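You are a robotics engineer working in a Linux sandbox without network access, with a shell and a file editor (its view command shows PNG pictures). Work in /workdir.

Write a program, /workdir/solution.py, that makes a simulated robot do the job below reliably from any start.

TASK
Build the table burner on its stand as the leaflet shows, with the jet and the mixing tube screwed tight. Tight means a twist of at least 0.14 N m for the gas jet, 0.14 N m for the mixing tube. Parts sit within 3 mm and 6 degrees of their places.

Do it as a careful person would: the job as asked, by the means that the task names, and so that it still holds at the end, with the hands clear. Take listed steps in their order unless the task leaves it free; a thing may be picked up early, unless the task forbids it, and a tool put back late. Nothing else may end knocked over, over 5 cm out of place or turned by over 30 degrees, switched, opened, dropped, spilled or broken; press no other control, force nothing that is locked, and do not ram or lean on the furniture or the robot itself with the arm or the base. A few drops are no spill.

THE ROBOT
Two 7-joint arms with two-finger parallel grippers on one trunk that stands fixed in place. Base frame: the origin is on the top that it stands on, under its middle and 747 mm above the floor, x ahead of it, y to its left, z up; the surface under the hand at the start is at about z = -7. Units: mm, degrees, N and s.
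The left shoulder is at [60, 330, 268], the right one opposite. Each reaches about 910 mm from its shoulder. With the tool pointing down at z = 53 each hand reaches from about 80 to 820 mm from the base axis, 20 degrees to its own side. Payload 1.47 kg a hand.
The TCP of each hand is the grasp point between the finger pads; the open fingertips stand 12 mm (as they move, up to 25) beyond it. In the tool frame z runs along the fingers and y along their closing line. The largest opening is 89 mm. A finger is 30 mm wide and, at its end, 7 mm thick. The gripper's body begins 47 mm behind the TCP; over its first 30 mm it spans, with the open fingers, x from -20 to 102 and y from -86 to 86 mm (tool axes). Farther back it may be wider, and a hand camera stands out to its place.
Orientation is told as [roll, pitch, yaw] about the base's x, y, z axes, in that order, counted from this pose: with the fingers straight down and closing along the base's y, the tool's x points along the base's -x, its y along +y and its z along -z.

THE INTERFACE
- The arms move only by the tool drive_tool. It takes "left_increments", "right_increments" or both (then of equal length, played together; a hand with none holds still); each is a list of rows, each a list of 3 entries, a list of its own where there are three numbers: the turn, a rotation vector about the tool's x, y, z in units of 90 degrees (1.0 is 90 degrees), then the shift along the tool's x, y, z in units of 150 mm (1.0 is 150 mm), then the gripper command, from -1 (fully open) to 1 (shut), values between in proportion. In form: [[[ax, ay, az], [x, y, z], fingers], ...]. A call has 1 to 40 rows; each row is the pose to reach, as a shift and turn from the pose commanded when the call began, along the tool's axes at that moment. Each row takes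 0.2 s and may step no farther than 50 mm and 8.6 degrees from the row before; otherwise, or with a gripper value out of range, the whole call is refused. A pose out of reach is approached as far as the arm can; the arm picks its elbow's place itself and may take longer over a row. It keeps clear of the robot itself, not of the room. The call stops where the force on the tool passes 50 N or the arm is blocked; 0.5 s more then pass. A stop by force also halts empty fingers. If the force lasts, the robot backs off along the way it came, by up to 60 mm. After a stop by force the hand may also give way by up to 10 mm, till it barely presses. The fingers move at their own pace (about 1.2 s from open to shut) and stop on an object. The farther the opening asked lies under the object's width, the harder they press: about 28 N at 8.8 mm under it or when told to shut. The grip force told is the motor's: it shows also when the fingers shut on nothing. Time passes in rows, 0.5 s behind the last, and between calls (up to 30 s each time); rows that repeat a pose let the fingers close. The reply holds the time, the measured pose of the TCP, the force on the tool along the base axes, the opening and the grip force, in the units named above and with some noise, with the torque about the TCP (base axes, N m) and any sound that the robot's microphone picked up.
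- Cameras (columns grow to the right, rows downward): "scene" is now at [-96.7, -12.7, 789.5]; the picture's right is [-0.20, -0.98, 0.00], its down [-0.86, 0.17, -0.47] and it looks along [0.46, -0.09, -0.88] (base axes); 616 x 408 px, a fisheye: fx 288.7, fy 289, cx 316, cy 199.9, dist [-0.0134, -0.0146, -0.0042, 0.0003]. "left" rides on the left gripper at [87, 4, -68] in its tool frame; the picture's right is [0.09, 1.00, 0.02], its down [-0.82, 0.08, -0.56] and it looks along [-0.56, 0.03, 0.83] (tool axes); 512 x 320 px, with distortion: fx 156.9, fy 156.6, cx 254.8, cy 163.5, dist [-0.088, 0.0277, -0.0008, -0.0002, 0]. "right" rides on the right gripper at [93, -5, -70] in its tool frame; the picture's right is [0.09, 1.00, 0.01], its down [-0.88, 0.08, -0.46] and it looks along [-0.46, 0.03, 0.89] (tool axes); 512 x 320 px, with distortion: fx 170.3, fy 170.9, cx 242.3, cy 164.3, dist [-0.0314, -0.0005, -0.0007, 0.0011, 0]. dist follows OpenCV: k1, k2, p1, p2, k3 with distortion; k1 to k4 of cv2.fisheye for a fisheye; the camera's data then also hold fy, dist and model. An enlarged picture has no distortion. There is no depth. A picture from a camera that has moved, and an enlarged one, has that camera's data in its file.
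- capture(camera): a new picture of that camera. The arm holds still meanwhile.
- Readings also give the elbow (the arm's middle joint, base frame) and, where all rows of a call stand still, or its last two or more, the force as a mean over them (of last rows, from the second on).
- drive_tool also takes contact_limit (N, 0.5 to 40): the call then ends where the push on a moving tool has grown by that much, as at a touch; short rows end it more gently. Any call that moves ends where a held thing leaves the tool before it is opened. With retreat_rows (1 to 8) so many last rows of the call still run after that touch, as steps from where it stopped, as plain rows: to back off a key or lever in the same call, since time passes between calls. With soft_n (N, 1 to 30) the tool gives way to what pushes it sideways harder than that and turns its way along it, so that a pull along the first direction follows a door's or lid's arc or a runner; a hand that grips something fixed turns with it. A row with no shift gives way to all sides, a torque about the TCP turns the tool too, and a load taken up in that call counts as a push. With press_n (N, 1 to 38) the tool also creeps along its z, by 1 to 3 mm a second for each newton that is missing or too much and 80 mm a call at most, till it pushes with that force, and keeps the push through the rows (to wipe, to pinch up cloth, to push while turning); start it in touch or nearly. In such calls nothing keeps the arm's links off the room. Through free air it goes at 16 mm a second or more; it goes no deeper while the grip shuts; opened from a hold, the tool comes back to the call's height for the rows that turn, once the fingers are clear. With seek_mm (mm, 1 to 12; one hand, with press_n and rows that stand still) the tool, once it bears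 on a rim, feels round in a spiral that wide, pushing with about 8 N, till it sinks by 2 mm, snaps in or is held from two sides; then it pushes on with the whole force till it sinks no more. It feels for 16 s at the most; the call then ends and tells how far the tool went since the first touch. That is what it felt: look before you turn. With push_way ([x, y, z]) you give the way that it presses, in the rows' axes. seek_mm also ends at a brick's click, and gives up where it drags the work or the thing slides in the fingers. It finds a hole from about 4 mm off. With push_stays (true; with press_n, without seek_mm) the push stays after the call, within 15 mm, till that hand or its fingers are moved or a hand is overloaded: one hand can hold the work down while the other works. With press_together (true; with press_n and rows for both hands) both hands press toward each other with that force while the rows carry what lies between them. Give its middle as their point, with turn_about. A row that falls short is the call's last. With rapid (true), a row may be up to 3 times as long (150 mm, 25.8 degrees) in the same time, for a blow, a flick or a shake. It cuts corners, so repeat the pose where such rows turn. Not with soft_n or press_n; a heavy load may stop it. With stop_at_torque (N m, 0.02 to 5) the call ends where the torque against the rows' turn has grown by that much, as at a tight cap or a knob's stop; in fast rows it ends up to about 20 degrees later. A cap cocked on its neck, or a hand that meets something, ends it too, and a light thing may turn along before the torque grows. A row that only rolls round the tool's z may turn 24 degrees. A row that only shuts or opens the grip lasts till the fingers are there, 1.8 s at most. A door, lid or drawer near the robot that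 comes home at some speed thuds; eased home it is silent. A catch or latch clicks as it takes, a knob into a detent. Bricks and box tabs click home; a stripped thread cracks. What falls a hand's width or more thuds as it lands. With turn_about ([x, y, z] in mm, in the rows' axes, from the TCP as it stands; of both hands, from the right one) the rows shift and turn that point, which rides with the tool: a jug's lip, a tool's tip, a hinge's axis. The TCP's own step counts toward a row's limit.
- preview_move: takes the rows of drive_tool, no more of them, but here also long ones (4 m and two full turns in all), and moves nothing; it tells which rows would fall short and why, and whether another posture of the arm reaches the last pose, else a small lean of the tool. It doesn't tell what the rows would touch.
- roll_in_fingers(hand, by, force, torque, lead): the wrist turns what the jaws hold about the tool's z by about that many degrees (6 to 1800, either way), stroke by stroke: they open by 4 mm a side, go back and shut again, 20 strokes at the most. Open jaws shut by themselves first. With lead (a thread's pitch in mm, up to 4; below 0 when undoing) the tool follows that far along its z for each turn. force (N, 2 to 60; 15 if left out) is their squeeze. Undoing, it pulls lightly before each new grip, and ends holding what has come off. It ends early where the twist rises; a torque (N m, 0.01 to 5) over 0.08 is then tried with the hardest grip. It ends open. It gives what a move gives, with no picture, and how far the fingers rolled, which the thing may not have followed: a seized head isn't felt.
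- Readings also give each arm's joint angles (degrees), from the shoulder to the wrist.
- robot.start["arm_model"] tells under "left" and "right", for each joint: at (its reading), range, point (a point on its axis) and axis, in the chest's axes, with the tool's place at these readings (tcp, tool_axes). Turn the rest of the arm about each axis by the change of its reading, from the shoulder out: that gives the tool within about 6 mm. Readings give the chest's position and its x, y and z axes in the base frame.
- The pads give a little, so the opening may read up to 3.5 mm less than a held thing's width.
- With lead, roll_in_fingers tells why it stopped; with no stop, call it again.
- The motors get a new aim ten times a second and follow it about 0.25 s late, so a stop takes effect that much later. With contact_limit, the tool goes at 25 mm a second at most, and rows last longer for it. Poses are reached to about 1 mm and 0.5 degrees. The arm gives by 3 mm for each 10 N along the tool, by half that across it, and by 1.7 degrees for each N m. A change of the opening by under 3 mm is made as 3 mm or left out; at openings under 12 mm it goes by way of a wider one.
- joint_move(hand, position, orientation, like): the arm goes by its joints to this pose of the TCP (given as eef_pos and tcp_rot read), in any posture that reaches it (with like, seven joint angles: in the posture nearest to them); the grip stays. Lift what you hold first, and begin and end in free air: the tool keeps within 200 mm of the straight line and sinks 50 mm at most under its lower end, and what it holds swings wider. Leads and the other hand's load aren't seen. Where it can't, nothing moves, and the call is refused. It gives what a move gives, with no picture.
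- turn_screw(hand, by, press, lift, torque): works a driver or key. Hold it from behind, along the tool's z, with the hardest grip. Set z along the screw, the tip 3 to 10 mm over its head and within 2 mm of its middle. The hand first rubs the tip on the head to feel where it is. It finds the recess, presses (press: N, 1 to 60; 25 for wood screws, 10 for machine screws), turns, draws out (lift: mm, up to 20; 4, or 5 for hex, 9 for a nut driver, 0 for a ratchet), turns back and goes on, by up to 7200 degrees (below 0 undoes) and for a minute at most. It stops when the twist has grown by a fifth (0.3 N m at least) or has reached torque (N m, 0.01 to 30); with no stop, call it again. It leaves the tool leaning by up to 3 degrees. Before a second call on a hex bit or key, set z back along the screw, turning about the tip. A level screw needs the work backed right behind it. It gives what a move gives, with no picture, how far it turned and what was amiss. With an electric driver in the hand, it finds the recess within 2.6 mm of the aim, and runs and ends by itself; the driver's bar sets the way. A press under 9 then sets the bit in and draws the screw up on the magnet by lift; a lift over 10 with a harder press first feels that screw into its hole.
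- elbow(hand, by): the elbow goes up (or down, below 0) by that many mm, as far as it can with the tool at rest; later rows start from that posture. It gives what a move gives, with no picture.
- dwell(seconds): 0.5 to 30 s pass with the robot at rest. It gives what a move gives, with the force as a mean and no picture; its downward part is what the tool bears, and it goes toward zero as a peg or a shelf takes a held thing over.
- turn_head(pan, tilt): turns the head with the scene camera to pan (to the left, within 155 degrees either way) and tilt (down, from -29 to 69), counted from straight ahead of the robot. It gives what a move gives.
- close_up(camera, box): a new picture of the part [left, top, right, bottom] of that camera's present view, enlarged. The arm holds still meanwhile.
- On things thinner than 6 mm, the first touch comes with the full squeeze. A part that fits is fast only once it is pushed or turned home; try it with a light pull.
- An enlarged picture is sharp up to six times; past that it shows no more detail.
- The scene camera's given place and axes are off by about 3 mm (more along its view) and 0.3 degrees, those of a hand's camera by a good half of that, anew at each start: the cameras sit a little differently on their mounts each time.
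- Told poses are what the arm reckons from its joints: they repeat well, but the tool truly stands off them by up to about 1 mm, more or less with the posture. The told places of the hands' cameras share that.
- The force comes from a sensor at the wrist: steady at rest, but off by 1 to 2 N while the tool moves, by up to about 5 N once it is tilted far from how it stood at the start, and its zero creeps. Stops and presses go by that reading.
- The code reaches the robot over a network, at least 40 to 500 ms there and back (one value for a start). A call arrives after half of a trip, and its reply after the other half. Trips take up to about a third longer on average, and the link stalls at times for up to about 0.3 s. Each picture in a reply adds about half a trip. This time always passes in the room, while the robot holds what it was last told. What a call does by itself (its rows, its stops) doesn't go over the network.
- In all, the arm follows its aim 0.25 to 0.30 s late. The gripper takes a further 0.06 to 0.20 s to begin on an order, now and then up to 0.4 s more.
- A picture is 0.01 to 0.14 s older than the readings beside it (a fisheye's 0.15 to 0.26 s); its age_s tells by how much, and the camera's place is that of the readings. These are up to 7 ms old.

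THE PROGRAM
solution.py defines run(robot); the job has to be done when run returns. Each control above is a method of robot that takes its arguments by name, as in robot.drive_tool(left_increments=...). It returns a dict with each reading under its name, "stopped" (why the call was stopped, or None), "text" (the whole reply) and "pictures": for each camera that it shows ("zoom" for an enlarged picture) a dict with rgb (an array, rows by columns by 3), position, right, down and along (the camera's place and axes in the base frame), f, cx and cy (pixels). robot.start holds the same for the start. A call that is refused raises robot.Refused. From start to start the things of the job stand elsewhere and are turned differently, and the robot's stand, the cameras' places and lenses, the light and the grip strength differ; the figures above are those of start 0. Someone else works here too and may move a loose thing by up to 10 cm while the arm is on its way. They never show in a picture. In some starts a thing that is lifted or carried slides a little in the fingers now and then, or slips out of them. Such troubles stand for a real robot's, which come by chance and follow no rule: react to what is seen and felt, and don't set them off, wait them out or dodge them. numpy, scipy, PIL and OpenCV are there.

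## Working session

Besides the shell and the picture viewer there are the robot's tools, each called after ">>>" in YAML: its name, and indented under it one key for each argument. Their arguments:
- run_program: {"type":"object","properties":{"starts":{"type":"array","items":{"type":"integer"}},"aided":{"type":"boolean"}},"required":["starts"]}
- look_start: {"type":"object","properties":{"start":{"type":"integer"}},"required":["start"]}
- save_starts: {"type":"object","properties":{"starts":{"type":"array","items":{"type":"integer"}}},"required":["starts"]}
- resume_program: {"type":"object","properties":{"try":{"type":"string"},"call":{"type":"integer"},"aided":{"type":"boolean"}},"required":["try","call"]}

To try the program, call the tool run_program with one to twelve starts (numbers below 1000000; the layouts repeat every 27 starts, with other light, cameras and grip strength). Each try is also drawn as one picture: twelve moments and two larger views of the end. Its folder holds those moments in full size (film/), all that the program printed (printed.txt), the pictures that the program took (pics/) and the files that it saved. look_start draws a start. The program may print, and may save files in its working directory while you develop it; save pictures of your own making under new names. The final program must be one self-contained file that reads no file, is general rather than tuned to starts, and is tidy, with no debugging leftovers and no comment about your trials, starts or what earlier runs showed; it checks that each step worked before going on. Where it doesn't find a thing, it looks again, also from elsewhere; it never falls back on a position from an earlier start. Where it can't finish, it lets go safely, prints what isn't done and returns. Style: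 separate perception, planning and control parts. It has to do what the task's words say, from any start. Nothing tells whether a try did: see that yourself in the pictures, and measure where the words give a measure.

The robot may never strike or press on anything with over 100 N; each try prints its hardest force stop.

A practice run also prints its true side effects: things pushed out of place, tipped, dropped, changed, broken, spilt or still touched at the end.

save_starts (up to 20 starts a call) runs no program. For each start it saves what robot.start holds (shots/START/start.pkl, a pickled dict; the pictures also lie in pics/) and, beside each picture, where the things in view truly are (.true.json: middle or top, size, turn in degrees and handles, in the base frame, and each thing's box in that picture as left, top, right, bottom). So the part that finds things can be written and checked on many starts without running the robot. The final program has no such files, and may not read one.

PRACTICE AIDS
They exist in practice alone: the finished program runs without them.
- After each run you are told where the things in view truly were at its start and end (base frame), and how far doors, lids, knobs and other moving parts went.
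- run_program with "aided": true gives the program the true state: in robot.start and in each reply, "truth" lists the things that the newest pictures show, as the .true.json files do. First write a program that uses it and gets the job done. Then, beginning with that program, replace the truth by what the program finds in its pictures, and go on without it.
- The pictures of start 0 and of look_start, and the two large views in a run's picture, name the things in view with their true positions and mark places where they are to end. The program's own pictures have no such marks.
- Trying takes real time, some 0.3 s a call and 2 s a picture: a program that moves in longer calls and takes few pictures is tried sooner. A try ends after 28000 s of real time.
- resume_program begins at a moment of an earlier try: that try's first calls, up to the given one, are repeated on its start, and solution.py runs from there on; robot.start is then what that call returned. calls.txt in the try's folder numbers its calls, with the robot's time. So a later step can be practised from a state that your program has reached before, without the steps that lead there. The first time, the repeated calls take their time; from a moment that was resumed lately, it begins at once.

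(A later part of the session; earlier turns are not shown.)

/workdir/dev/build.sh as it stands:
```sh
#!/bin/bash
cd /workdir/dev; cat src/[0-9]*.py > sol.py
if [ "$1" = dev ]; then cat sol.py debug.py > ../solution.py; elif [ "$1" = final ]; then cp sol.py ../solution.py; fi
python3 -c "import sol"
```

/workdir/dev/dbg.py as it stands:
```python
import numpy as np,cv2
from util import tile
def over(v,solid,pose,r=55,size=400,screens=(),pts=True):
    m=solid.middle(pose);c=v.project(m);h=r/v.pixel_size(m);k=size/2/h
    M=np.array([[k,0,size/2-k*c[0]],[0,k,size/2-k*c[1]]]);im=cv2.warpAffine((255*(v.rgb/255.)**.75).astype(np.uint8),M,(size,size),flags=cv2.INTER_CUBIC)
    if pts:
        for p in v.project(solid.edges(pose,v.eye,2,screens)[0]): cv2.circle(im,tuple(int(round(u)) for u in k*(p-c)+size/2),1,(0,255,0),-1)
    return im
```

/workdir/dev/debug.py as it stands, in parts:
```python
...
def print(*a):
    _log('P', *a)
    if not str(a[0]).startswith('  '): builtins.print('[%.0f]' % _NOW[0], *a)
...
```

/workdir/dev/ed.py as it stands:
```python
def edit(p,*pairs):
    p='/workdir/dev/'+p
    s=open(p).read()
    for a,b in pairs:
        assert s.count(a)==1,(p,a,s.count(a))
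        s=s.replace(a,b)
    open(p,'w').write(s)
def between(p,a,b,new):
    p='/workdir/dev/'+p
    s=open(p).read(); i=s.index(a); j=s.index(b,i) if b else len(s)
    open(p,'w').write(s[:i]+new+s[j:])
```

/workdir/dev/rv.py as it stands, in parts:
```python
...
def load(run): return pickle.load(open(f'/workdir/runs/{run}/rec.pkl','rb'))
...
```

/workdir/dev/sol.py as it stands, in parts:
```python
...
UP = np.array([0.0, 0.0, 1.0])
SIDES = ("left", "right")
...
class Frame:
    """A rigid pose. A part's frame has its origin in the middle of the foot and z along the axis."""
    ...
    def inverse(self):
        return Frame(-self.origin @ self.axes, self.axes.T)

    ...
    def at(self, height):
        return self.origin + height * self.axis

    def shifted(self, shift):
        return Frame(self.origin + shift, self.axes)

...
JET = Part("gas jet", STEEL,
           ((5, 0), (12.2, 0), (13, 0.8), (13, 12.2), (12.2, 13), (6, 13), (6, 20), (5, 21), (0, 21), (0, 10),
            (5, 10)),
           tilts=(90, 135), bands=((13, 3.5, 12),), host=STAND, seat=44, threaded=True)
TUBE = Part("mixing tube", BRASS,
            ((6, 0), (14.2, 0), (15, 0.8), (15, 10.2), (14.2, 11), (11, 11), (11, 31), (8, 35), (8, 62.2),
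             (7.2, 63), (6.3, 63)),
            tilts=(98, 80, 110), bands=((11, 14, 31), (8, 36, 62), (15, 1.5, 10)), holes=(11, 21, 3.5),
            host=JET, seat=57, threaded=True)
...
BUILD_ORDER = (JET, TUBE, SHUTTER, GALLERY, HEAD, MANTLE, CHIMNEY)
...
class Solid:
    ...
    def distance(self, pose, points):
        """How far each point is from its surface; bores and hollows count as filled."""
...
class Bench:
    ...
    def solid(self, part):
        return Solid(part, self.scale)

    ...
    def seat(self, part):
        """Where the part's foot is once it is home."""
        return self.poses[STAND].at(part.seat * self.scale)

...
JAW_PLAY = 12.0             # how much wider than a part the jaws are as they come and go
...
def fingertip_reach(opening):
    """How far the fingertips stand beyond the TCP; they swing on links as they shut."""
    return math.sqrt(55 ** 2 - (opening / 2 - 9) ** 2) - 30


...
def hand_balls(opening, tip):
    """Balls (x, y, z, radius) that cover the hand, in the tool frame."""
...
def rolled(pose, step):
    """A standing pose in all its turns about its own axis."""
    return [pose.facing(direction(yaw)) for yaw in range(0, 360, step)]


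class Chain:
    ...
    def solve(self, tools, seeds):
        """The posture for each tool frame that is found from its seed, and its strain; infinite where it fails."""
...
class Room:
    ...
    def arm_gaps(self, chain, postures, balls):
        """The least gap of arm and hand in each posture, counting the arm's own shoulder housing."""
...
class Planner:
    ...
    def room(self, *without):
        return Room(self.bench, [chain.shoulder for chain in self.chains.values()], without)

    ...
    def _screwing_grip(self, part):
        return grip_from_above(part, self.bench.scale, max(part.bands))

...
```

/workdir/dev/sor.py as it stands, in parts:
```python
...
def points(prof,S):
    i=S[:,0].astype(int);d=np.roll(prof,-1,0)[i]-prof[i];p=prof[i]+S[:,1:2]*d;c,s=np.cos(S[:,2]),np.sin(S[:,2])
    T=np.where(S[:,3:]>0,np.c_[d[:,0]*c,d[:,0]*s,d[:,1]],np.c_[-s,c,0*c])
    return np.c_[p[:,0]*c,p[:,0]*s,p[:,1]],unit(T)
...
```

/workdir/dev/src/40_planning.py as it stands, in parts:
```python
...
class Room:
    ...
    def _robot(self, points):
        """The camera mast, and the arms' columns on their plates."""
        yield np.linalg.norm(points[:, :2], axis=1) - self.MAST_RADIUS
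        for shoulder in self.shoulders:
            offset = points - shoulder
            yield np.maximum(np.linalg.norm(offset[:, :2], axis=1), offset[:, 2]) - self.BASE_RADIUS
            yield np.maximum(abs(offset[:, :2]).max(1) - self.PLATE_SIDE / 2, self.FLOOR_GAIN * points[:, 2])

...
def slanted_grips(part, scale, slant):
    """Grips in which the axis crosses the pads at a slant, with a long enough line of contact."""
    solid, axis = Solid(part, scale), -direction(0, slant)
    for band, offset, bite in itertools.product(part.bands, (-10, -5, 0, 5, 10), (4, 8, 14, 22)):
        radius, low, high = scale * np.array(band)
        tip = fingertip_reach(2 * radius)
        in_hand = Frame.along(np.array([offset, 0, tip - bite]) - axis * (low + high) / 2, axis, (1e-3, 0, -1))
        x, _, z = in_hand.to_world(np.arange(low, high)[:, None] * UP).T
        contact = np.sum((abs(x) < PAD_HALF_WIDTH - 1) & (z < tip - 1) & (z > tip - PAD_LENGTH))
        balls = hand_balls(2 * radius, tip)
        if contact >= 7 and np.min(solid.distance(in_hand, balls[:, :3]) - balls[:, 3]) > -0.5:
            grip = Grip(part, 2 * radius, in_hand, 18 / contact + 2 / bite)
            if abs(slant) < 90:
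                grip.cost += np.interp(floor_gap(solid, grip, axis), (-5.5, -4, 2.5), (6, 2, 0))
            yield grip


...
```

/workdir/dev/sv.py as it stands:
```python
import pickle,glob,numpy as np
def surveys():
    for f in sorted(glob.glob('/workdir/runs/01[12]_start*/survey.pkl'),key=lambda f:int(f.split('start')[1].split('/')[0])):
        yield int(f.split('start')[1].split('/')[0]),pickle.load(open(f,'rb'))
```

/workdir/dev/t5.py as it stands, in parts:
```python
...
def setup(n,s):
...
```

```bash
cd /workdir/dev; cat > t8.py <<'EOF'
from t5 import *
np.set_printoptions(precision=0)
for n,s in surveys():
    if n not in (45,): continue
    b,P,q=setup(n,s)
    b.scale=1.0381
    for p in (JET,): b.poses[p]=Frame(b.seat(p)+0.8*UP);b.built.append(p)
    b.poses[TUBE]=Frame(b.seat(TUBE)+4.5*UP)
    g=P._screwing_grip(TUBE)
    balls=hand_balls(g.width+JAW_PLAY,fingertip_reach(g.width))
    goal=[f@g.in_hand.inverse() for f in rolled(b.poses[TUBE],10)][0]
    R=P.room(TUBE)
    for side in SIDES:
        ch=P.chains[side];print(ch.low,ch.high)
        x,y,_=goal.at(-250)-ch.shoulder
        facing = math.degrees(math.atan2(y, x)) * ch.axes[0, 2]
        lean = np.interp(math.hypot(x, y), (150, 650), (-25, 50))
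        for sw in range(-100,101,12):
            seed=(facing - 0.8 * sw, lean, sw, 145 - lean, 0, 45, 0)
            q1,s1=ch.solve([goal],[seed]);q2,s2=ch.solve([goal.shifted(120*UP)],q1)
            print(side,sw,q1[0],'%.1f'%s1[0],R.arm_gaps(ch,q1,balls[balls[:,3]>0]),q2[0],'%.1f'%s2[0],R.arm_gaps(ch,q2,balls))
EOF
export OMP_NUM_THREADS=1 OPENBLAS_NUM_THREADS=1; python3 t8.py
```

```text
[-175. -116. -175.   -3. -175.  -95. -175.] [175. 118. 175. 181. 175. 178. 175.]
left -100 [ 175.   71. -109.  165.   67.   77.   11.] inf [-5.] [ 161.   88. -130.  152.   53.  105.    4.] 3.3 [-12.]
left -88 [117. -57. -66. 166. -59.  64. 103.] 1.5 [-8.] [135. -83. -50. 152. -51. 101. 114.] 1.1 [51.]
left -76 [116. -55. -65. 166. -57.  62. 101.] 1.4 [-8.] [134. -82. -50. 152. -50. 100. 113.] 1.1 [51.]
left -64 [109. -46. -58. 167. -49.  54.  96.] 1.3 [-8.] [127. -75. -49. 153. -46.  93. 107.] 0.9 [38.]
left -52 [101. -39. -49. 168. -40.  48.  89.] 1.2 [-5.] [115. -64. -44. 155. -39.  83.  98.] 0.8 [38.]
left -40 [ 91. -35. -38. 169. -31.  43.  82.] 1.1 [-13.] [102. -55. -35. 156. -29.  75.  88.] 0.7 [43.]
left -28 [ 82. -32. -27. 170. -21.  41.  75.] 1.0 [-19.] [ 89. -49. -25. 157. -20.  71.  79.] 0.6 [49.]
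left -16 [ 72. -30. -15. 171. -12.  39.  68.] 0.9 [-18.] [ 77. -46. -14. 158. -11.  68.  71.] 0.5 [48.]
left -4 [ 63. -29.  -4. 171.  -3.  39.  62.] 0.9 [-17.] [ 64. -45.  -3. 158.  -3.  67.  63.] 0.5 [48.]
left 8 [ 54. -29.   8. 171.   6.  39.  56.] 0.9 [-18.] [ 51. -45.   8. 158.   6.  67.  55.] 0.5 [48.]
left 20 [ 44. -30.  20. 170.  15.  40.  49.] 0.9 [-18.] [ 39. -47.  19. 157.  15.  69.  46.] 0.5 [48.]
left 32 [ 35. -33.  31. 170.  25.  42.  43.] 1.0 [-17.] [ 26. -51.  29. 157.  24.  72.  38.] 0.6 [49.]
left 44 [ 25. -36.  42. 169.  34.  45.  36.] 1.1 [-10.] [ 13. -58.  39. 156.  33.  78.  28.] 0.7 [37.]
left 56 [ 16. -42.  53. 168.  44.  50.  29.] 1.3 [1.] [ -0. -68.  46. 154.  42.  87.  18.] 0.8 [24.]
left 68 [  8. -50.  61. 167.  53.  57.  22.] 1.4 [1.] [-10. -78.  50. 153.  48.  96.  10.] 0.9 [5.]
left 80 [  3. -57.  66. 166.  59.  64.  17.] 1.4 [14.] [-15. -83.  50. 152.  51. 101.   6.] 1.0 [-5.]
left 92 [  8. -50.  62. 167.  53.  58.  22.] 1.4 [0.] [-11. -79.  50. 153.  49.  97.  10.] 0.9 [3.]
[-175. -116. -175.   -3. -175.  -95. -175.] [175. 118. 175. 181. 175. 178. 175.]
right -100 [142.  31. -71. 128.  40.  49.  46.] 1.2 [-71.] [152.  -3. -78. 122.  -3.  59.  76.] 2.6 [2.]
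right -88 [144.  33. -73. 127.  43.  50.  44.] 1.3 [-77.] [156.  -4. -81. 122.  -4.  59.  77.] inf [4.]
right -76 [141.  30. -70. 128.  39.  48.  46.] 1.2 [-68.] [151.  -2. -76. 122.  -3.  59.  76.] 2.4 [1.]
right -64 [134.  22. -61. 129.  28.  44.  53.] 1.0 [-49.] [139.  -1. -64. 122.  -1.  59.  75.] 1.3 [-1.]
right -52 [124.  17. -50. 129.  20.  41.  60.] 0.8 [-33.] [126.  -1. -52. 122.  -1.  59.  75.] 0.9 [-2.]
right -40 [113.  14. -39. 130.  13.  40.  64.] 0.7 [-23.] [114.  -1. -40. 122.  -1.  59.  74.] 0.6 [-3.]
right -28 [101.  12. -27. 130.   9.  40.  68.] 0.5 [-16.] [102.  -1. -28. 122.  -0.  59.  74.] 0.5 [-3.]
right -16 [ 90.  11. -16. 130.   5.  39.  71.] 0.4 [-10.] [ 90.  -1. -16. 122.  -0.  59.  74.] 0.4 [-3.]
right -4 [ 78.  11.  -4. 130.   1.  39.  73.] 0.4 [-5.] [ 78.  -1.  -4. 122.  -0.  59.  74.] 0.4 [-4.]
right 8 [ 66.  11.   8. 130.  -2.  39.  76.] 0.4 [0.] [ 66.  -1.   8. 122.   0.  59.  74.] 0.4 [-4.]
right 20 [ 54.  11.  20. 130.  -6.  39.  78.] 0.5 [6.] [ 54.  -1.  20. 122.   0.  59.  74.] 0.4 [-4.]
right 32 [ 43.  13.  31. 130. -10.  40.  82.] 0.6 [12.] [ 42.  -1.  32. 122.   0.  59.  74.] 0.5 [-4.]
right 44 [ 31.  15.  43. 130. -16.  40.  85.] 0.7 [20.] [ 29.  -1.  45. 122.   1.  59.  74.] 0.7 [-5.]
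right 56 [ 20.  19.  55. 129. -23.  42.  91.] 0.9 [32.] [ 17.  -1.  57. 122.   1.  59.  73.] 1.0 [-5.]
right 68 [ 10.  26.  66. 128. -34.  46.  98.] 1.0 [45.] [  3.  -2.  71. 122.   2.  59.  73.] 1.5 [-7.]
right 80 [  7.  30.  70. 128. -39.  48. 102.] 1.1 [45.] [ -3.  -2.  76. 122.   3.  59.  72.] 2.0 [-8.]
right 92 [-36. -35. 106. 127.  44.  51.  43.] 1.7 [-79.] [-22.   4.  97. 122.  -5.  59.  78.] inf [6.]
```

```bash
cd /workdir/dev; python3 - <<'EOF'
from ed import *
edit('src/40_planning.py',
('''        """The camera mast, and the arms' columns on their plates."""
        yield np.linalg.norm(points[:, :2], axis=1) - self.MAST_RADIUS
''','''        """The camera mast, which leans back, and the arms' columns on their plates."""
        yield np.hypot(points[:, 0] + 0.25 * points[:, 2], points[:, 1]) - self.MAST_RADIUS
'''),
('''        if contact >= 7 and np.min(solid.distance(in_hand, balls[:, :3]) - balls[:, 3]) > -0.5:
''','''        play = min(np.min(solid.distance(in_hand.shifted(error * axis), balls[:, :3]) - balls[:, 3])
                   for error in (-2.5, 2.5))
        if contact >= 7 and play > -0.5:
'''))
EOF
./build.sh; export OMP_NUM_THREADS=1 OPENBLAS_NUM_THREADS=1
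cat > t8.py <<'EOF'
from t5 import *
for part in BUILD_ORDER:
    print(part.name)
    for sc in (0.96,1.0,1.04):
        print(sc,[ (sl,len(list(slanted_grips(part,sc,sl))), round(min([g.cost for g in slanted_grips(part,sc,sl)],default=-1),1)) for sl in (12,25,35,45,63,78,90,110,125)])
EOF
python3 t8.py | sed 's/np.float64//g'
```

```text
gas jet
0.96 [(12, 20, (3.1)), (25, 20, (3.0)), (35, 20, (3.1)), (45, 20, (8.1)), (63, 20, (8.1)), (78, 20, (8.1)), (90, 20, (2.1)), (110, 20, (2.1)), (125, 20, (2.1))]
1.0 [(12, 20, (3.1)), (25, 20, (2.9)), (35, 20, (3.0)), (45, 20, (8.1)), (63, 20, (8.1)), (78, 20, (8.1)), (90, 20, (2.1)), (110, 20, (2.1)), (125, 20, (2.1))]
1.04 [(12, 20, (3.1)), (25, 20, (3.1)), (35, 20, (2.9)), (45, 20, (8.1)), (63, 20, (8.1)), (78, 20, (8.1)), (90, 20, (2.1)), (110, 20, (2.1)), (125, 20, (2.1))]
mixing tube
0.96 [(12, 33, (1.2)), (25, 33, (1.0)), (35, 33, (1.1)), (45, 29, (1.1)), (63, 30, (7.1)), (78, 32, (6.8)), (90, 36, (0.8)), (110, 29, (1.1)), (125, 28, (1.0))]
1.0 [(12, 34, (1.2)), (25, 34, (1.2)), (35, 32, (1.1)), (45, 31, (1.1)), (63, 30, (7.1)), (78, 33, (6.8)), (90, 36, (0.9)), (110, 31, (1.0)), (125, 29, (0.9))]
1.04 [(12, 31, (1.1)), (25, 34, (1.1)), (35, 35, (1.0)), (45, 31, (1.0)), (63, 31, (7.0)), (78, 33, (6.9)), (90, 36, (0.9)), (110, 33, (0.8)), (125, 29, (0.9))]
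air shutter
0.96 [(12, 40, (2.0)), (25, 40, (2.0)), (35, 40, (2.0)), (45, 40, (7.5)), (63, 40, (7.5)), (78, 40, (7.5)), (90, 40, (1.5)), (110, 40, (1.5)), (125, 40, (1.5))]
1.0 [(12, 40, (2.0)), (25, 40, (2.0)), (35, 40, (2.0)), (45, 40, (7.5)), (63, 40, (7.5)), (78, 40, (7.5)), (90, 40, (1.5)), (110, 40, (1.5)), (125, 40, (1.5))]
1.04 [(12, 40, (1.9)), (25, 40, (1.9)), (35, 40, (1.9)), (45, 40, (7.4)), (63, 40, (7.4)), (78, 40, (7.4)), (90, 40, (1.4)), (110, 40, (1.4)), (125, 40, (1.4))]
pierced gallery
0.96 [(12, 20, (1.2)), (25, 20, (1.2)), (35, 20, (1.2)), (45, 20, (2.6)), (63, 20, (7.1)), (78, 20, (7.1)), (90, 20, (1.1)), (110, 20, (1.1)), (125, 21, (1.1))]
1.0 [(12, 20, (1.1)), (25, 20, (1.1)), (35, 20, (1.2)), (45, 20, (2.5)), (63, 20, (7.1)), (78, 20, (7.1)), (90, 20, (1.1)), (110, 21, (1.1)), (125, 21, (1.1))]
1.04 [(12, 20, (1.1)), (25, 20, (1.1)), (35, 20, (1.1)), (45, 20, (2.2)), (63, 20, (7.1)), (78, 20, (7.1)), (90, 20, (1.1)), (110, 20, (1.1)), (125, 21, (1.1))]
clay burner head
0.96 [(12, 20, (1.6)), (25, 20, (1.6)), (35, 20, (1.6)), (45, 20, (4.5)), (63, 20, (7.6)), (78, 20, (7.6)), (90, 20, (1.6)), (110, 20, (1.6)), (125, 20, (1.6))]
1.0 [(12, 20, (1.5)), (25, 20, (1.5)), (35, 20, (1.5)), (45, 20, (4.1)), (63, 20, (7.5)), (78, 20, (7.5)), (90, 20, (1.5)), (110, 20, (1.5)), (125, 20, (1.5))]
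1.04 [(12, 20, (1.5)), (25, 20, (1.5)), (35, 20, (1.5)), (45, 20, (3.9)), (63, 20, (7.5)), (78, 20, (7.5)), (90, 20, (1.5)), (110, 20, (1.5)), (125, 20, (1.5))]
tall mantle
0.96 [(12, 16, (2.5)), (25, 18, (2.7)), (35, 19, (2.9)), (45, 20, (7.7)), (63, 20, (7.7)), (78, 20, (7.7)), (90, 20, (1.7)), (110, 20, (1.7)), (125, 20, (1.7))]
1.0 [(12, 12, (2.8)), (25, 17, (2.7)), (35, 19, (2.8)), (45, 20, (7.7)), (63, 20, (7.7)), (78, 20, (7.7)), (90, 20, (1.7)), (110, 20, (1.7)), (125, 20, (1.7))]
1.04 [(12, 12, (2.8)), (25, 17, (2.8)), (35, 19, (2.7)), (45, 20, (7.7)), (63, 20, (7.7)), (78, 20, (7.7)), (90, 20, (1.7)), (110, 20, (1.7)), (125, 20, (1.7))]
glass chimney
0.96 [(12, 20, (0.6)), (25, 20, (0.6)), (35, 20, (0.6)), (45, 20, (0.6)), (63, 20, (0.7)), (78, 20, (2.3)), (90, 20, (0.7)), (110, 12, (0.8)), (125, 0, -1)]
1.0 [(12, 15, (0.7)), (25, 16, (0.7)), (35, 20, (0.6)), (45, 20, (0.6)), (63, 20, (0.7)), (78, 20, (1.2)), (90, 20, (0.8)), (110, 7, (0.9)), (125, 0, -1)]
1.04 [(12, 15, (0.7)), (25, 15, (0.7)), (35, 17, (0.6)), (45, 20, (0.5)), (63, 20, (0.7)), (78, 20, (0.8)), (90, 20, (0.7)), (110, 4, (1.0)), (125, 0, -1)]
```

```bash
cd /workdir/runs/019_start69; grep -n " P " log.txt | head -30;  awk '/^\[ 7[2-9]/,0' log.txt | grep "GRASPS\|FIND\|LOC\| T \|ANY\| P " | head -70 | cut -c1-180
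```

```text
118:[ 293] P Setback: the left hand was stopped: stopped in row 10 (left hand): the held thing left the tool; the commanded pose is now the measured one.
434:[ 745] P Setback: the right hand was stopped: stopped in row 9 (right hand): the held thing left the tool; the commanded pose is now the measured one.
503:[1104] P Setback: the glass chimney is nowhere to be seen.
568:[1481] P Setback: the glass chimney is nowhere to be seen.
588:[1577] P Setback: the glass chimney is not where it was seen.
666:[2027] P Setback: the glass chimney is nowhere to be seen.
731:[2432] P Setback: the glass chimney is nowhere to be seen.
751:[2531] P Setback: the glass chimney is not where it was seen.
808:[2889] P Setback: the glass chimney is nowhere to be seen.
880:[3288] P Setback: the glass chimney is nowhere to be seen.
883:[3300] P Not done: glass chimney.
[ 722]  LOC68 inspect_seat tall mantle score 0.77 foot [265.23  -3.59 141.74] d [ 1.49  0.31 -0.63] az 26 tilt 0.3 dang 0.3
[ 725]  GRASPS glass chimney 68 0.2s right cost 1.2 w 49.4 slant 0 lean 0 camup 0.0 fit True [ 0.    0.   92.37]
[ 730]  LOC69 inspect glass chimney score 0.44 foot [ 385.25 -260.02   -7.47] d [-0.05  1.06 -1.39] az -148 tilt 0.1 dang 0.4
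[ 730]  ANY 0.44 [ 385.24 -259.98   -7.74] az -178 tilt 0.2
[ 733]  LOC70 inspect glass chimney score 0.47 foot [ 385.43 -259.88   -7.47] d [ 0.17  0.14 -0.01] az -144 tilt 0.1 dang 0.1
[ 733]  ANY 0.47 [ 385.42 -259.85   -7.62] az -154 tilt 0.1
[ 742]   T glass chimney [386.0, -260.0, 98.0] tilt 0
[ 742]   T glass chimney [385.0, -260.0, 98.0] tilt 0
[ 745]   T glass chimney [359.0, -103.0, 19.0] tilt 90
[ 745]   T table burner leaflet [537.0, -75.0, 128.0] tilt 0
[ 745] P Setback: the right hand was stopped: stopped in row 9 (right hand): the held thing left the tool; the commanded pose is now the measured one.
[ 746]   T glass chimney [327.0, -105.0, 19.0] tilt 90
[ 754]  FIND glass chimney [361.43 -62.23  17.05] az -128 tilt 90.1 0.48 7.2s
[ 766]  LOC71 review_burner burner stand score 0.84 foot [263.47  -3.38  -5.6 ] d [-0.42  0.49 -0.19] az 122 tilt 0.1 dang 0.1
[ 766]  LOC72 inspect_seat glass chimney score 0.22 foot [266.24  -6.39 128.93] d [ 3.53 -3.6  11.93] az -38 tilt 1.0 dang 1.0
[ 766]  LOC73 inspect_seat tall mantle score 0.79 foot [264.59  -3.58 141.54] d [ 1.21 -0.25 -0.83] az -32 tilt 0.2 dang 0.2
[ 775]  LOC74 inspect glass chimney score 0.41 foot [360.3  -62.01  20.13] d [-1.03  0.14  2.73] az -127 tilt 90.4 dang 0.4
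[ 775]  ANY 0.42 [ 293.9  -149.11   19.39] az 53 tilt 89.5
[ 816]  LOC75 inspect glass chimney score 0.42 foot [343.63 206.53  41.68] d [25.45 -1.16  3.63] az -90 tilt 99.8 dang 8.7
[ 816]  ANY 0.44 [335.82  97.68  28.31] az 89 tilt 75.7
[ 846]  LOC76 inspect glass chimney score 0.15 foot [120.66 133.64  12.18] d [-5.51 27.47  6.97] az 92 tilt 75.0 dang 15.3
[ 846]  ANY 0.25 [147.85 134.49  17.85] az 89 tilt 63.2
[ 899]  LOC77 inspect glass chimney score 0.27 foot [ 276.83 -383.45   22.51] d [11.06  2.72 -8.42] az 16 tilt 91.8 dang 6.7
[ 899]  ANY 0.27 [ 351.39 -369.91   17.43] az -163 tilt 47.8
[ 939]  LOC78 inspect glass chimney score 0.25 foot [202.11 304.04  10.6 ] d [ 23.39   5.65 -16.38] az 89 tilt 98.5 dang 16.7
[ 939]  ANY 0.23 [247.03 391.56  15.42] az -157 tilt 62.5
[ 973]  LOC79 inspect glass chimney score 0.25 foot [ 355.33 -330.16    8.24] d [16.26 10.83 -7.53] az -75 tilt 76.2 dang 13.0
[ 973]  ANY 0.26 [ 383.17 -423.68   57.52] az 104 tilt 105.0
[ 980]  LOC80 inspect glass chimney score 0.27 foot [ 264.13 -365.16   26.93] d [ 5.7  -1.64  3.66] az -73 tilt 83.2 dang 6.1
[ 980]  ANY 0.25 [ 261.63 -477.19   29.97] az 102 tilt 90.4
[1011]  LOC81 inspect glass chimney score 0.34 foot [229.25 211.15  47.96] d [-10.4    1.27  16.6 ] az -90 tilt 91.8 dang 5.4
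[1011]  ANY 0.31 [218.58 217.03  34.05] az -90 tilt 93.0
[1018]  LOC82 inspect glass chimney score 0.31 foot [325.85 218.46  26.55] d [31.67  8.   -5.94] az -90 tilt 93.4 dang 6.5
[1018]  ANY 0.32 [338.52 130.8   23.65] az -179 tilt 46.0
[1104]  LOC83 inspect glass chimney score 0.18 foot [ 412.78 -522.92   35.52] d [ -3.7  -19.26   8.29] az -169 tilt 98.1 dang 11.9
[1104]  ANY 0.22 [ 387.32 -553.     44.97] az 108 tilt 102.9
[1104] P Setback: the glass chimney is nowhere to be seen.
[1116]  FIND glass chimney [ 294.73 -148.92   17.11] az 52 tilt 90.0 0.47 9.1s
[1130]  LOC84 review_burner burner stand score 0.82 foot [264.35  -3.93  -5.57] d [ 0.9  -0.53 -0.16] az 35 tilt 0.1 dang 0.1
[1130]  LOC85 inspect_seat glass chimney score 0.25 foot [266.35  -1.14 126.03] d [2.27 4.08 9.02] az 78 tilt 1.4 dang 1.4
[1130]  LOC86 inspect_seat tall mantle score 0.73 foot [264.97  -3.23 141.9 ] d [ 0.57  0.81 -0.46] az 113 tilt 0.3 dang 0.3
[1141]  LOC87 inspect glass chimney score 0.41 foot [ 294.26 -148.75   20.65] d [-0.46  0.17  3.48] az 52 tilt 90.0 dang 0.1
[1141]  ANY 0.40 [361.02 -61.99  20.51] az -128 tilt 89.9
[1230]  LOC88 inspect glass chimney score 0.23 foot [580.69 150.92  29.86] d [12.73 -1.36 10.62] az 107 tilt 89.8 dang 12.6
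[1230]  ANY 0.34 [543.96 271.46  15.75] az -90 tilt 61.1
[1244]  LOC89 inspect glass chimney score 0.15 foot [331.1  202.58  42.17] d [19.73  2.29 -1.55] az -127 tilt 105.2 dang 17.9
[1244]  ANY 0.34 [335.96 134.82  24.25] az -177 tilt 44.8
[1272]  LOC90 inspect glass chimney score 0.25 foot [ 368.86 -375.59   11.19] d [ 4.53 -8.04 -2.46] az 107 tilt 73.6 dang 14.2
[1272]  ANY 0.32 [ 283.51 -326.53   78.66] az 20 tilt 116.2
[1309]  LOC91 inspect glass chimney score 0.16 foot [144.18 397.77  19.41] d [-16.43  18.86  -2.15] az -69 tilt 92.5 dang 16.9
[1309]  ANY 0.24 [151.04 329.32  49.76] az -0 tilt 105.7
[1341]  LOC92 inspect glass chimney score 0.32 foot [ 394.33 -441.97   35.01] d [7.49 6.68 1.83] az 108 tilt 94.1 dang 2.0
[1341]  ANY 0.31 [ 361.7  -338.89   28.81] az -73 tilt 88.4
[1349]  LOC93 inspect glass chimney score 0.32 foot [ 268.24 -480.51   35.75] d [-3.27  0.67 15.7 ] az 106 tilt 80.7 dang 9.5
[1349]  ANY 0.25 [ 262.75 -483.24   26.69] az 103 tilt 74.6
[1379]  LOC94 inspect glass chimney score 0.27 foot [260.96 247.1   52.49] d [14.26 17.06 13.92] az 1 tilt 99.0 dang 11.6
[1379]  ANY 0.28 [308.69 165.03  24.97] az 90 tilt 61.5
[1472]  LOC95 inspect glass chimney score 0.17 foot [ 303.89 -544.06   52.63] d [ -7.15 -23.63  15.49] az -1 tilt 109.8 dang 19.9
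[1472]  ANY 0.26 [ 338.29 -461.53   14.71] az -75 tilt 88.9
[1481]  LOC96 inspect glass chimney score 0.24 foot [ 406.34 -407.12   29.5 ] d [ 11.49 -16.74   9.85] az -167 tilt 79.4 dang 11.8
[1481]  ANY 0.30 [ 300.75 -396.93   98.21] az 17 tilt 135.7
[1481] P Setback: the glass chimney is nowhere to be seen.
[1493]  FIND glass chimney [361.55 -62.2   16.97] az -128 tilt 90.0 0.48 9.0s
[1508]  LOC97 review_burner burner stand score 0.81 foot [264.47  -4.21  -5.52] d [ 0.15 -0.29 -0.12] az -8 tilt 0.1 dang 0.1
[1508]  LOC98 inspect_seat glass chimney score 0.27 foot [265.51  -0.05 130.08] d [ 1.14  4.06 13.08] az -45 tilt 0.1 dang 0.1
[1508]  LOC99 inspect_seat tall mantle score 0.81 foot [265.43  -3.67 141.76] d [ 0.97  0.62 -0.61] az 85 tilt 0.2 dang 0.2
[1517]  LOC100 inspect glass chimney score 0.42 foot [360.96 -61.83  20.27] d [-0.57  0.35  3.36] az -128 tilt 89.9 dang 0.1
[1517]  ANY 0.42 [ 294.25 -148.62   20.32] az 52 tilt 90.0
[1559]  LOC101 inspect glass chimney score 0.43 foot [343.15 101.12  13.19] d [25.73 -4.29 -3.36] az 90 tilt 76.5 dang 13.8
[1559]  ANY 0.37 [336.03  97.58  30.66] az 90 tilt 76.7
```

```bash
cd /workdir/dev; cat rv.py; python3 rv.py 019_start69 69 70 74 75 raw s400; cp /tmp/o.png /tmp/o1.png;  python3 rv.py 019_start69 69 70 74 75 s400; python3 -c "
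import cv2,numpy as np
a=cv2.imread('/tmp/o1.png');b=cv2.imread('/tmp/o.png');cv2.imwrite('/tmp/o.png',np.vstack([a,b]))"
```

```text
"""rv.py RUN idx... : overlay of recorded locate calls"""
import sys,pickle,numpy as np,cv2
from sol import *
from dbg import over
from util import tile
PARTS={p.name:p for p in (STAND,PEG,RING)+BUILD_ORDER}
def load(run): return pickle.load(open(f'/workdir/runs/{run}/rec.pkl','rb'))
def mk(r):
    v=View(r['pic']); v.camera=Frame(*r['cam']); v.eye=v.camera.origin
    s=Solid(PARTS[r['part']],r['scale'])
    scr=[(Solid(PARTS[n],r['scale']),Frame(o,a)) for n,o,a in r['screens']]
    return v,s,scr
if __name__=='__main__':
    R=load(sys.argv[1]); ims=[]
    raw='raw' in sys.argv
    size=next((int(a[1:]) for a in sys.argv[2:] if a[0]=='s' and a[1:].isdigit()),400)
    idx=[int(a) for a in sys.argv[2:] if a.lstrip('-').isdigit()]
    for i in idx:
        r=R[i]; v,s,scr=mk(r); rr=math.hypot(s.radius,s.length/2)+8
        for pts in ([False,True] if raw else [True]):
            im=over(v,s,Frame(*r['pose']),rr,size,scr,pts)
            cv2.putText(im,f"{i} {r['who']} {r['part'][-7:]} {r['score']:.2f}",(2,12),0,0.45,(255,255,0)); ims.append(im)
    tile(ims,min(len(ims),1600//size),'/tmp/o.png')
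```

View /tmp/o.png

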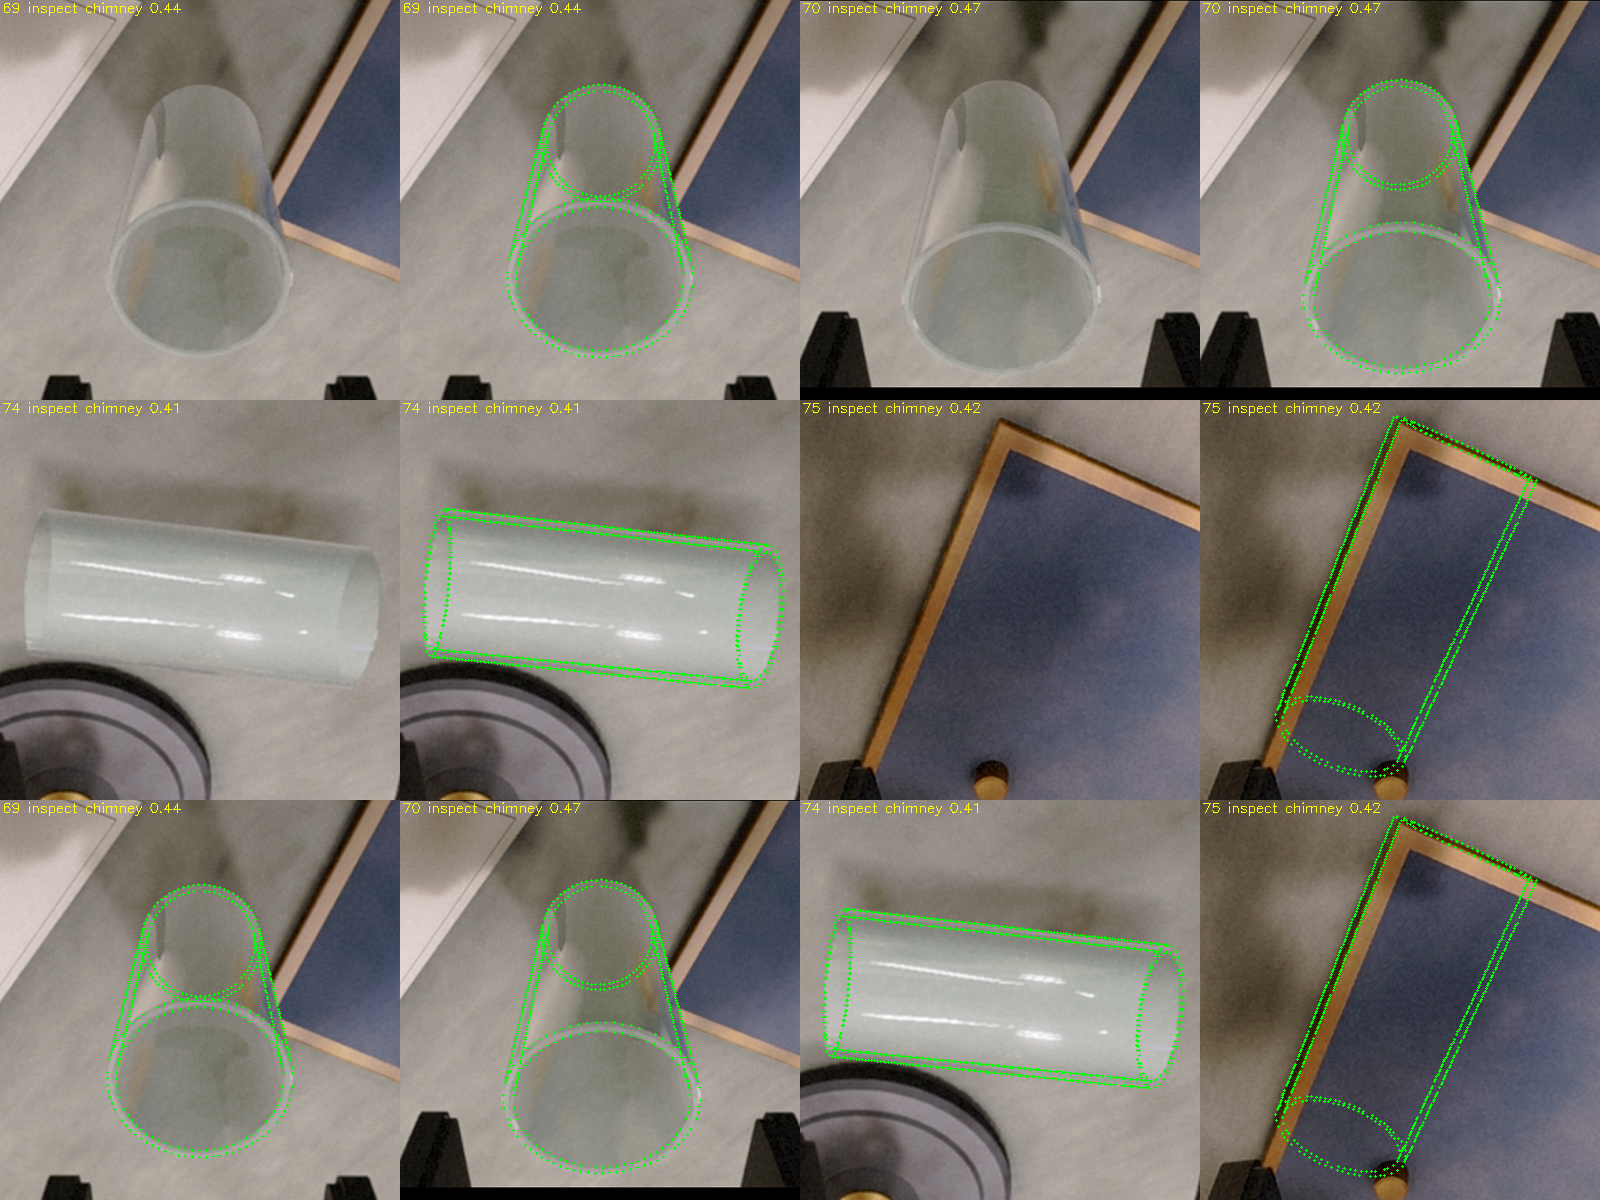

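```bash
cd /workdir/dev; export OMP_NUM_THREADS=1 OPENBLAS_NUM_THREADS=1
python3 - <<'EOF'
import glob,pickle,numpy as np
out=[]
for f in sorted(glob.glob('/workdir/runs/01[789]_start*/rec.pkl')):
    run=f.split('/')[-2]
    for i,r in enumerate(pickle.load(open(f,'rb'))):
        if r['part']=='glass chimney':
            r['run']=run;r['i']=i
            mid=r['pose'][0]+55*r['pose'][1][:,2]
            r['true']=r['score']>0.4
            if run=='019_start69' and i>71: r['true']=np.linalg.norm(mid[:2]-(327,-105))<10
            out.append(r)
pickle.dump(out,open('chim.pkl','wb'))
import collections
print(collections.Counter((r['who'],bool(r['true'])) for r in out))
print([(r['run'][-2:],r['i'],r['who'][8:],round(r['score'],2)) for r in out if not r['true'] and r['run']!='019_start69'])
EOF
cd ../runs/019_start76; grep -n " P " log.txt; awk '/GRASPS glass/,0' log.txt | cut -c1-220 | head -90
```

```text
Counter({('inspect', False): 65, ('inspect', True): 55, ('inspect_grip', True): 34, ('inspect_seat', True): 18, ('inspect_seat', False): 9, ('inspect_grip', False): 2})
[('76', 71, 'grip', 0.32), ('76', 72, 'grip', 0.35), ('76', 74, 'seat', 0.24)]
452:[ 662] P Setback: the glass chimney is not in the jaws as it was.
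527:[ 759] P Setback: the glass chimney does not sit right.
536:[ 779] P The burner is built.
[ 634]  GRASPS glass chimney 34 0.1s left cost 1.3 w 53.4 slant 0 lean 1 camup -0.0 fit True [ 0.    0.   97.49]
[ 638]   . joint l  [463.4, 168.9, 428.5] [-3.1, 9.5, -151.1] F [0.4, 0.6, 1.8] w 43.9 0.0 q [ 50  -9 -20  94 -13  92  59] dq 0
[ 640]   . joint l  [300.4, -214.7, 203.7] [0.0, -0.6, 170.0] F [0.0, 0.6, 1.9] w 43.9 0.1 q [64 26  2 87  0 68 56] dq 2
[ 642]  LOC68 inspect glass chimney score 0.57 foot [ 299.37 -217.47    8.12] d [-0.4  -3.1   0.08] az 95 tilt 0.2 dang 0.6
[ 642]  ANY 0.57 [ 299.37 -217.47    8.12] az 94 tilt 0.2
[ 642]  GRASPS glass chimney 34 0.1s left cost 0.8 w 53.4 slant 0 lean 0 camup 0.0 fit True [ 0.    0.   97.49]
[ 642]  LOC69 inspect glass chimney score 0.57 foot [ 299.33 -217.44    8.09] d [-0.05  0.01 -0.03] az 96 tilt 0.2 dang 0.2
[ 642]  ANY 0.57 [ 299.33 -217.47    8.09] az 96 tilt 0.2
[ 645]   . drive l  [299.6, -217.1, 163.6] [-0.1, -0.1, 170.0] F [0.0, 0.8, 1.8] w 65.2 0.1 
[ 645]  LOC70 inspect glass chimney score 0.59 foot [ 299.51 -217.49    8.08] d [ 0.11 -0.09 -0.  ] az 122 tilt 0.2 dang 0.2
[ 645]  ANY 0.59 [ 299.5  -217.49    8.05] az 122 tilt 0.2
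[ 650]   . drive l {'contact_limit': 4} [300.2, -217.1, 105.8] [-0.1, -0.1, 170.0] F [0.1, 0.8, 1.5] w 65.2 0.2 
[ 652]   . drive l  [300.1, -217.3, 106.0] [-0.1, -0.1, 170.0] F [-0.1, 0.5, 1.7] w 52.7 18.8 
[ 652]   T glass chimney [300.0, -216.0, 69.0] tilt 0
[ 654]   . drive l  [299.2, -217.4, 155.4] [0.0, 0.0, 170.0] F [0.2, 0.7, 0.2] w 52.7 16.5 
[ 654]   T glass chimney [300.0, -217.0, 96.0] tilt 0
[ 658]   . drive l  [276.9, -120.8, 339.8] [-0.3, 0.3, -174.9] F [0.1, 0.6, 0.7] w 52.7 16.7 
[ 658]   T glass chimney [278.0, -119.0, 280.0] tilt 0
[ 658]  CARRIED [-0.  0.  0. -0.  0.  0.  0.]
[ 658]   T glass chimney [278.0, -120.0, 280.0] tilt 0
[ 661]   . drive l  [237.4, -5.3, 336.4] [0.2, 0.1, -160.1] F [0.2, 0.7, 0.9] w 52.7 16.9 
[ 661]   T glass chimney [238.0, -5.0, 277.0] tilt 1
[ 661]  CARRIED [ 2. -0. -2.  1. -1. -0.  0.]
[ 662]   T glass chimney [239.0, -5.0, 277.0] tilt 1
[ 662]  LOC71 inspect_grip glass chimney score 0.32 foot [244.99  -3.77 234.57] d [-3.31 -1.6  -5.31] az -160 tilt 11.5 dang 11.3
[ 662] P Setback: the glass chimney is not in the jaws as it was.
[ 672]   . drive l  [374.9, 304.2, 361.6] [1.1, 2.9, -122.3] F [0.2, 0.6, 0.5] w 52.4 15.6 
[ 672]   T glass chimney [378.0, 308.0, 302.0] tilt 3
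[ 676]   . drive l  [323.8, 486.9, 321.7] [-2.1, -0.9, -100.7] F [0.2, 0.6, 0.6] w 52.4 15.6 
[ 676]   T glass chimney [321.0, 488.0, 262.0] tilt 3
[ 676]  CARRIED [-9.  5.  4.  1.  5. -3. -6.]
[ 676]   T glass chimney [321.0, 487.0, 262.0] tilt 3
[ 676]  FIND burner stand [236.48  -6.57  -7.99] az 3 tilt 0.1 0.61 0.7s
[ 686]   . drive l  [398.2, 181.4, 203.1] [0.2, 2.3, -138.0] F [0.0, 0.8, 0.7] w 52.4 16.3 
[ 686]   T glass chimney [400.0, 184.0, 144.0] tilt 2
[ 688]   . drive l  [360.3, 106.0, 141.5] [0.0, -0.3, -147.5] F [0.2, 0.8, 0.4] w 52.4 16.0 
[ 688]   T glass chimney [360.0, 107.0, 82.0] tilt 1
[ 688]  SWING-LOADED [ 23.  -1. -22.   0.  -6.   0.   5.] dist 1
[ 690]   . joint l  [360.4, 105.9, 140.8] [0.0, -0.3, -147.5] F [-0.1, 0.6, 0.6] w 52.4 15.9 q [ 36 -11   1 144   1  47  69] dq 1
[ 690]   T glass chimney [361.0, 107.0, 81.0] tilt 1
[ 690]  CARRIED [-1. -0.  1.  0.  0. -0. -0.]
[ 691]  LOC72 inspect_grip glass chimney score 0.35 foot [364.86 107.72  36.19] d [-1.98 -0.82 -7.61] az -153 tilt 7.5 dang 7.7
[ 691]  INHAND [  5.28   0.86 104.79] [ -7.75  -0.77 -56.77]
[ 694]   . drive l {'contact_limit': 4} [365.5, 108.3, 119.2] [-0.7, -5.3, -147.6] F [0.2, 0.8, 1.2] w 52.4 15.7  stopped in row 8 (left hand): TOUCH; the commanded pose now lies on the row's line, as far along as the to
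[ 694]   T glass chimney [361.0, 107.0, 60.0] tilt 5
[ 695]   . drive l {'contact_limit': 3} [365.7, 108.3, 119.3] [-0.5, -5.9, -147.6] F [0.1, 0.8, 1.6] w 52.4 16.0  stopped in row 3 (left hand): TOUCH; the commanded pose now lies on the row's line, as far along as the to
[ 695]   T glass chimney [361.0, 107.0, 60.0] tilt 6
[ 696]   . drive l  [364.7, 108.2, 119.4] [-0.5, -5.9, -147.6] F [0.2, 0.6, 1.8] w 65.2 0.0 
[ 696]   T glass chimney [355.0, 107.0, 58.0] tilt 0
[ 698]   . drive l  [371.4, 111.5, 189.1] [-0.5, -5.9, -147.6] F [0.4, 0.8, 1.5] w 65.2 0.1 
[ 700]   . joint l  [268.6, 8.8, 329.4] [0.1, 0.0, -150.0] F [0.2, 0.6, 1.6] w 65.2 0.0 q [ 58 -19  -1 119   0  79  87] dq 1
[ 701]  LOC73 review_burner burner stand score 0.88 foot [233.06  -6.93  -1.17] d [-3.47 -0.39  0.58] az -151 tilt 0.1 dang 0.1
[ 701]  LOC74 inspect_seat glass chimney score 0.24 foot [237.46  -5.21 138.91] d [5.85 1.24 8.11] az -19 tilt 1.5 dang 1.5
[ 701]  LOC75 inspect_seat tall mantle score 0.81 foot [233.82  -7.47 157.77] d [ 0.76 -0.5  -0.49] az 91 tilt 0.1 dang 0.1
[ 704]   . joint l  [323.4, 488.3, 321.2] [-1.8, -1.1, -95.9] F [0.0, 0.5, 2.2] w 65.2 0.0 q [ 34 -50 -42 128 -30  95  87] dq 1
[ 704]  FIND burner stand [236.58  -6.61  -8.14] az -4 tilt 0.1 0.62 0.6s
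[ 704]  FIND glass chimney [355.42 105.54  -5.11] az -149 tilt 0.2 0.54 8.1s
[ 715]   . joint l  [375.6, 133.9, 198.9] [0.1, 0.1, -120.1] F [0.3, 0.6, 1.5] w 65.2 0.0 q [ 30 -17   2 139   0  58  91] dq 1
[ 716]  LOC76 inspect glass chimney score 0.50 foot [354.9  104.94  -2.43] d [-0.43 -0.42  2.69] az 120 tilt 0.1 dang 0.2
[ 716]  ANY 0.42 [354.47 102.17 111.76] az 100 tilt 179.2
[ 716]  GRASPS glass chimney 69 0.1s left cost 0.7 w 53.4 slant 0 lean 0 camup 0.0 fit True [ 0.    0.   97.49]
[ 720]   . joint l  [354.8, 105.1, 192.9] [0.0, 0.2, -130.1] F [0.3, 0.8, 1.4] w 65.2 0.0 q [ 33 -17   4 140   1  57  86] dq 4
[ 722]  LOC77 inspect glass chimney score 0.55 foot [354.84 104.74  -4.05] d [-0.3  -0.61 -1.63] az -134 tilt 0.4 dang 0.4
[ 722]  ANY 0.55 [354.84 104.74  -4.04] az -134 tilt 0.4
[ 724]   . drive l  [354.4, 104.3, 151.4] [0.0, 0.1, -130.0] F [0.0, 0.4, 1.6] w 65.2 0.0 
[ 724]  LOC78 inspect glass chimney score 0.54 foot [354.82 105.05  -3.13] d [-0.12  0.2   0.92] az -133 tilt 0.6 dang 0.6
[ 724]  ANY 0.53 [354.81 105.03  -2.61] az -174 tilt 0.1
[ 729]   . drive l {'contact_limit': 4} [354.4, 104.2, 94.6] [0.0, 0.1, -130.0] F [-0.2, 0.3, 1.7] w 65.2 0.2 
[ 731]   . drive l  [354.4, 104.2, 94.7] [0.1, 0.1, -130.0] F [0.3, -0.1, 2.3] w 52.4 16.9 
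[ 733]   . drive l  [354.9, 104.8, 144.9] [0.2, -0.3, -130.0] F [0.1, 0.4, 0.7] w 52.4 16.7 
[ 733]   T glass chimney [356.0, 107.0, 108.0] tilt 0
[ 738]   . drive l  [310.2, 30.3, 397.9] [0.0, 0.0, -150.1] F [0.3, -0.2, 0.7] w 52.4 17.1 
[ 738]   T glass chimney [312.0, 32.0, 361.0] tilt 0
[ 738]  CARRIED [-6.  0.  5. -0.  1.  0. -1.]
[ 741]   . drive l  [236.4, -7.1, 336.7] [-0.1, 0.0, -170.0] F [0.5, 0.4, 0.6] w 52.4 16.4 
[ 741]   T glass chimney [239.0, -6.0, 300.0] tilt 1
[ 741]  SWING-LOADED [-13.  -0.  11.  -0.   4.   0.  -3.] dist 0
[ 742]   . joint l  [236.6, -6.8, 337.5] [0.0, 0.0, -169.9] F [0.1, 0.4, 0.6] w 52.4 16.6 q [ 59 -19   3 118   1  81  72] dq 3
[ 742]   T glass chimney [239.0, -5.0, 301.0] tilt 0
[ 742]  CARRIED [-3.  0.  2. -0.  1.  0. -1.]
[ 743]   T glass chimney [239.0, -5.0, 300.0] tilt 1
[ 743]   T glass chimney [239.0, -5.0, 300.0] tilt 0
[ 743]  LOC79 inspect_grip glass chimney score 0.59 foot [237.83  -5.89 240.6 ] d [1.07 0.16 1.33] az -83 tilt 0.4 dang 0.3
[ 743]  INHAND [ 1.37 -0.51 96.4 ] [ -0.02   0.27 -57.3 ]
[ 743]  LOC80 inspect_mouth pierced gallery score 0.82 foot [233.8   -7.2  111.07] d [-2.96 -0.57 -0.32] az 173 tilt 0.6 dang 0.6
[ 746]   . drive l  [232.0, -7.5, 258.0] [0.3, -0.1, -170.0] F [0.3, 0.3, 0.9] w 52.4 16.2 
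[ 746]   T glass chimney [234.0, -6.0, 221.0] tilt 0
[ 746]  LOC81 inspect_grip glass chimney score 0.59 foot [233.1   -7.18 161.38] d [-0.14 -0.09 -0.22] az -82 tilt 0.1 dang 0.2
[ 746]  INHAND [ 1.31 -0.63 96.62] [ -0.11   0.45 -57.3 ]
[ 746]   T glass chimney [234.0, -6.0, 222.0] tilt 0
```

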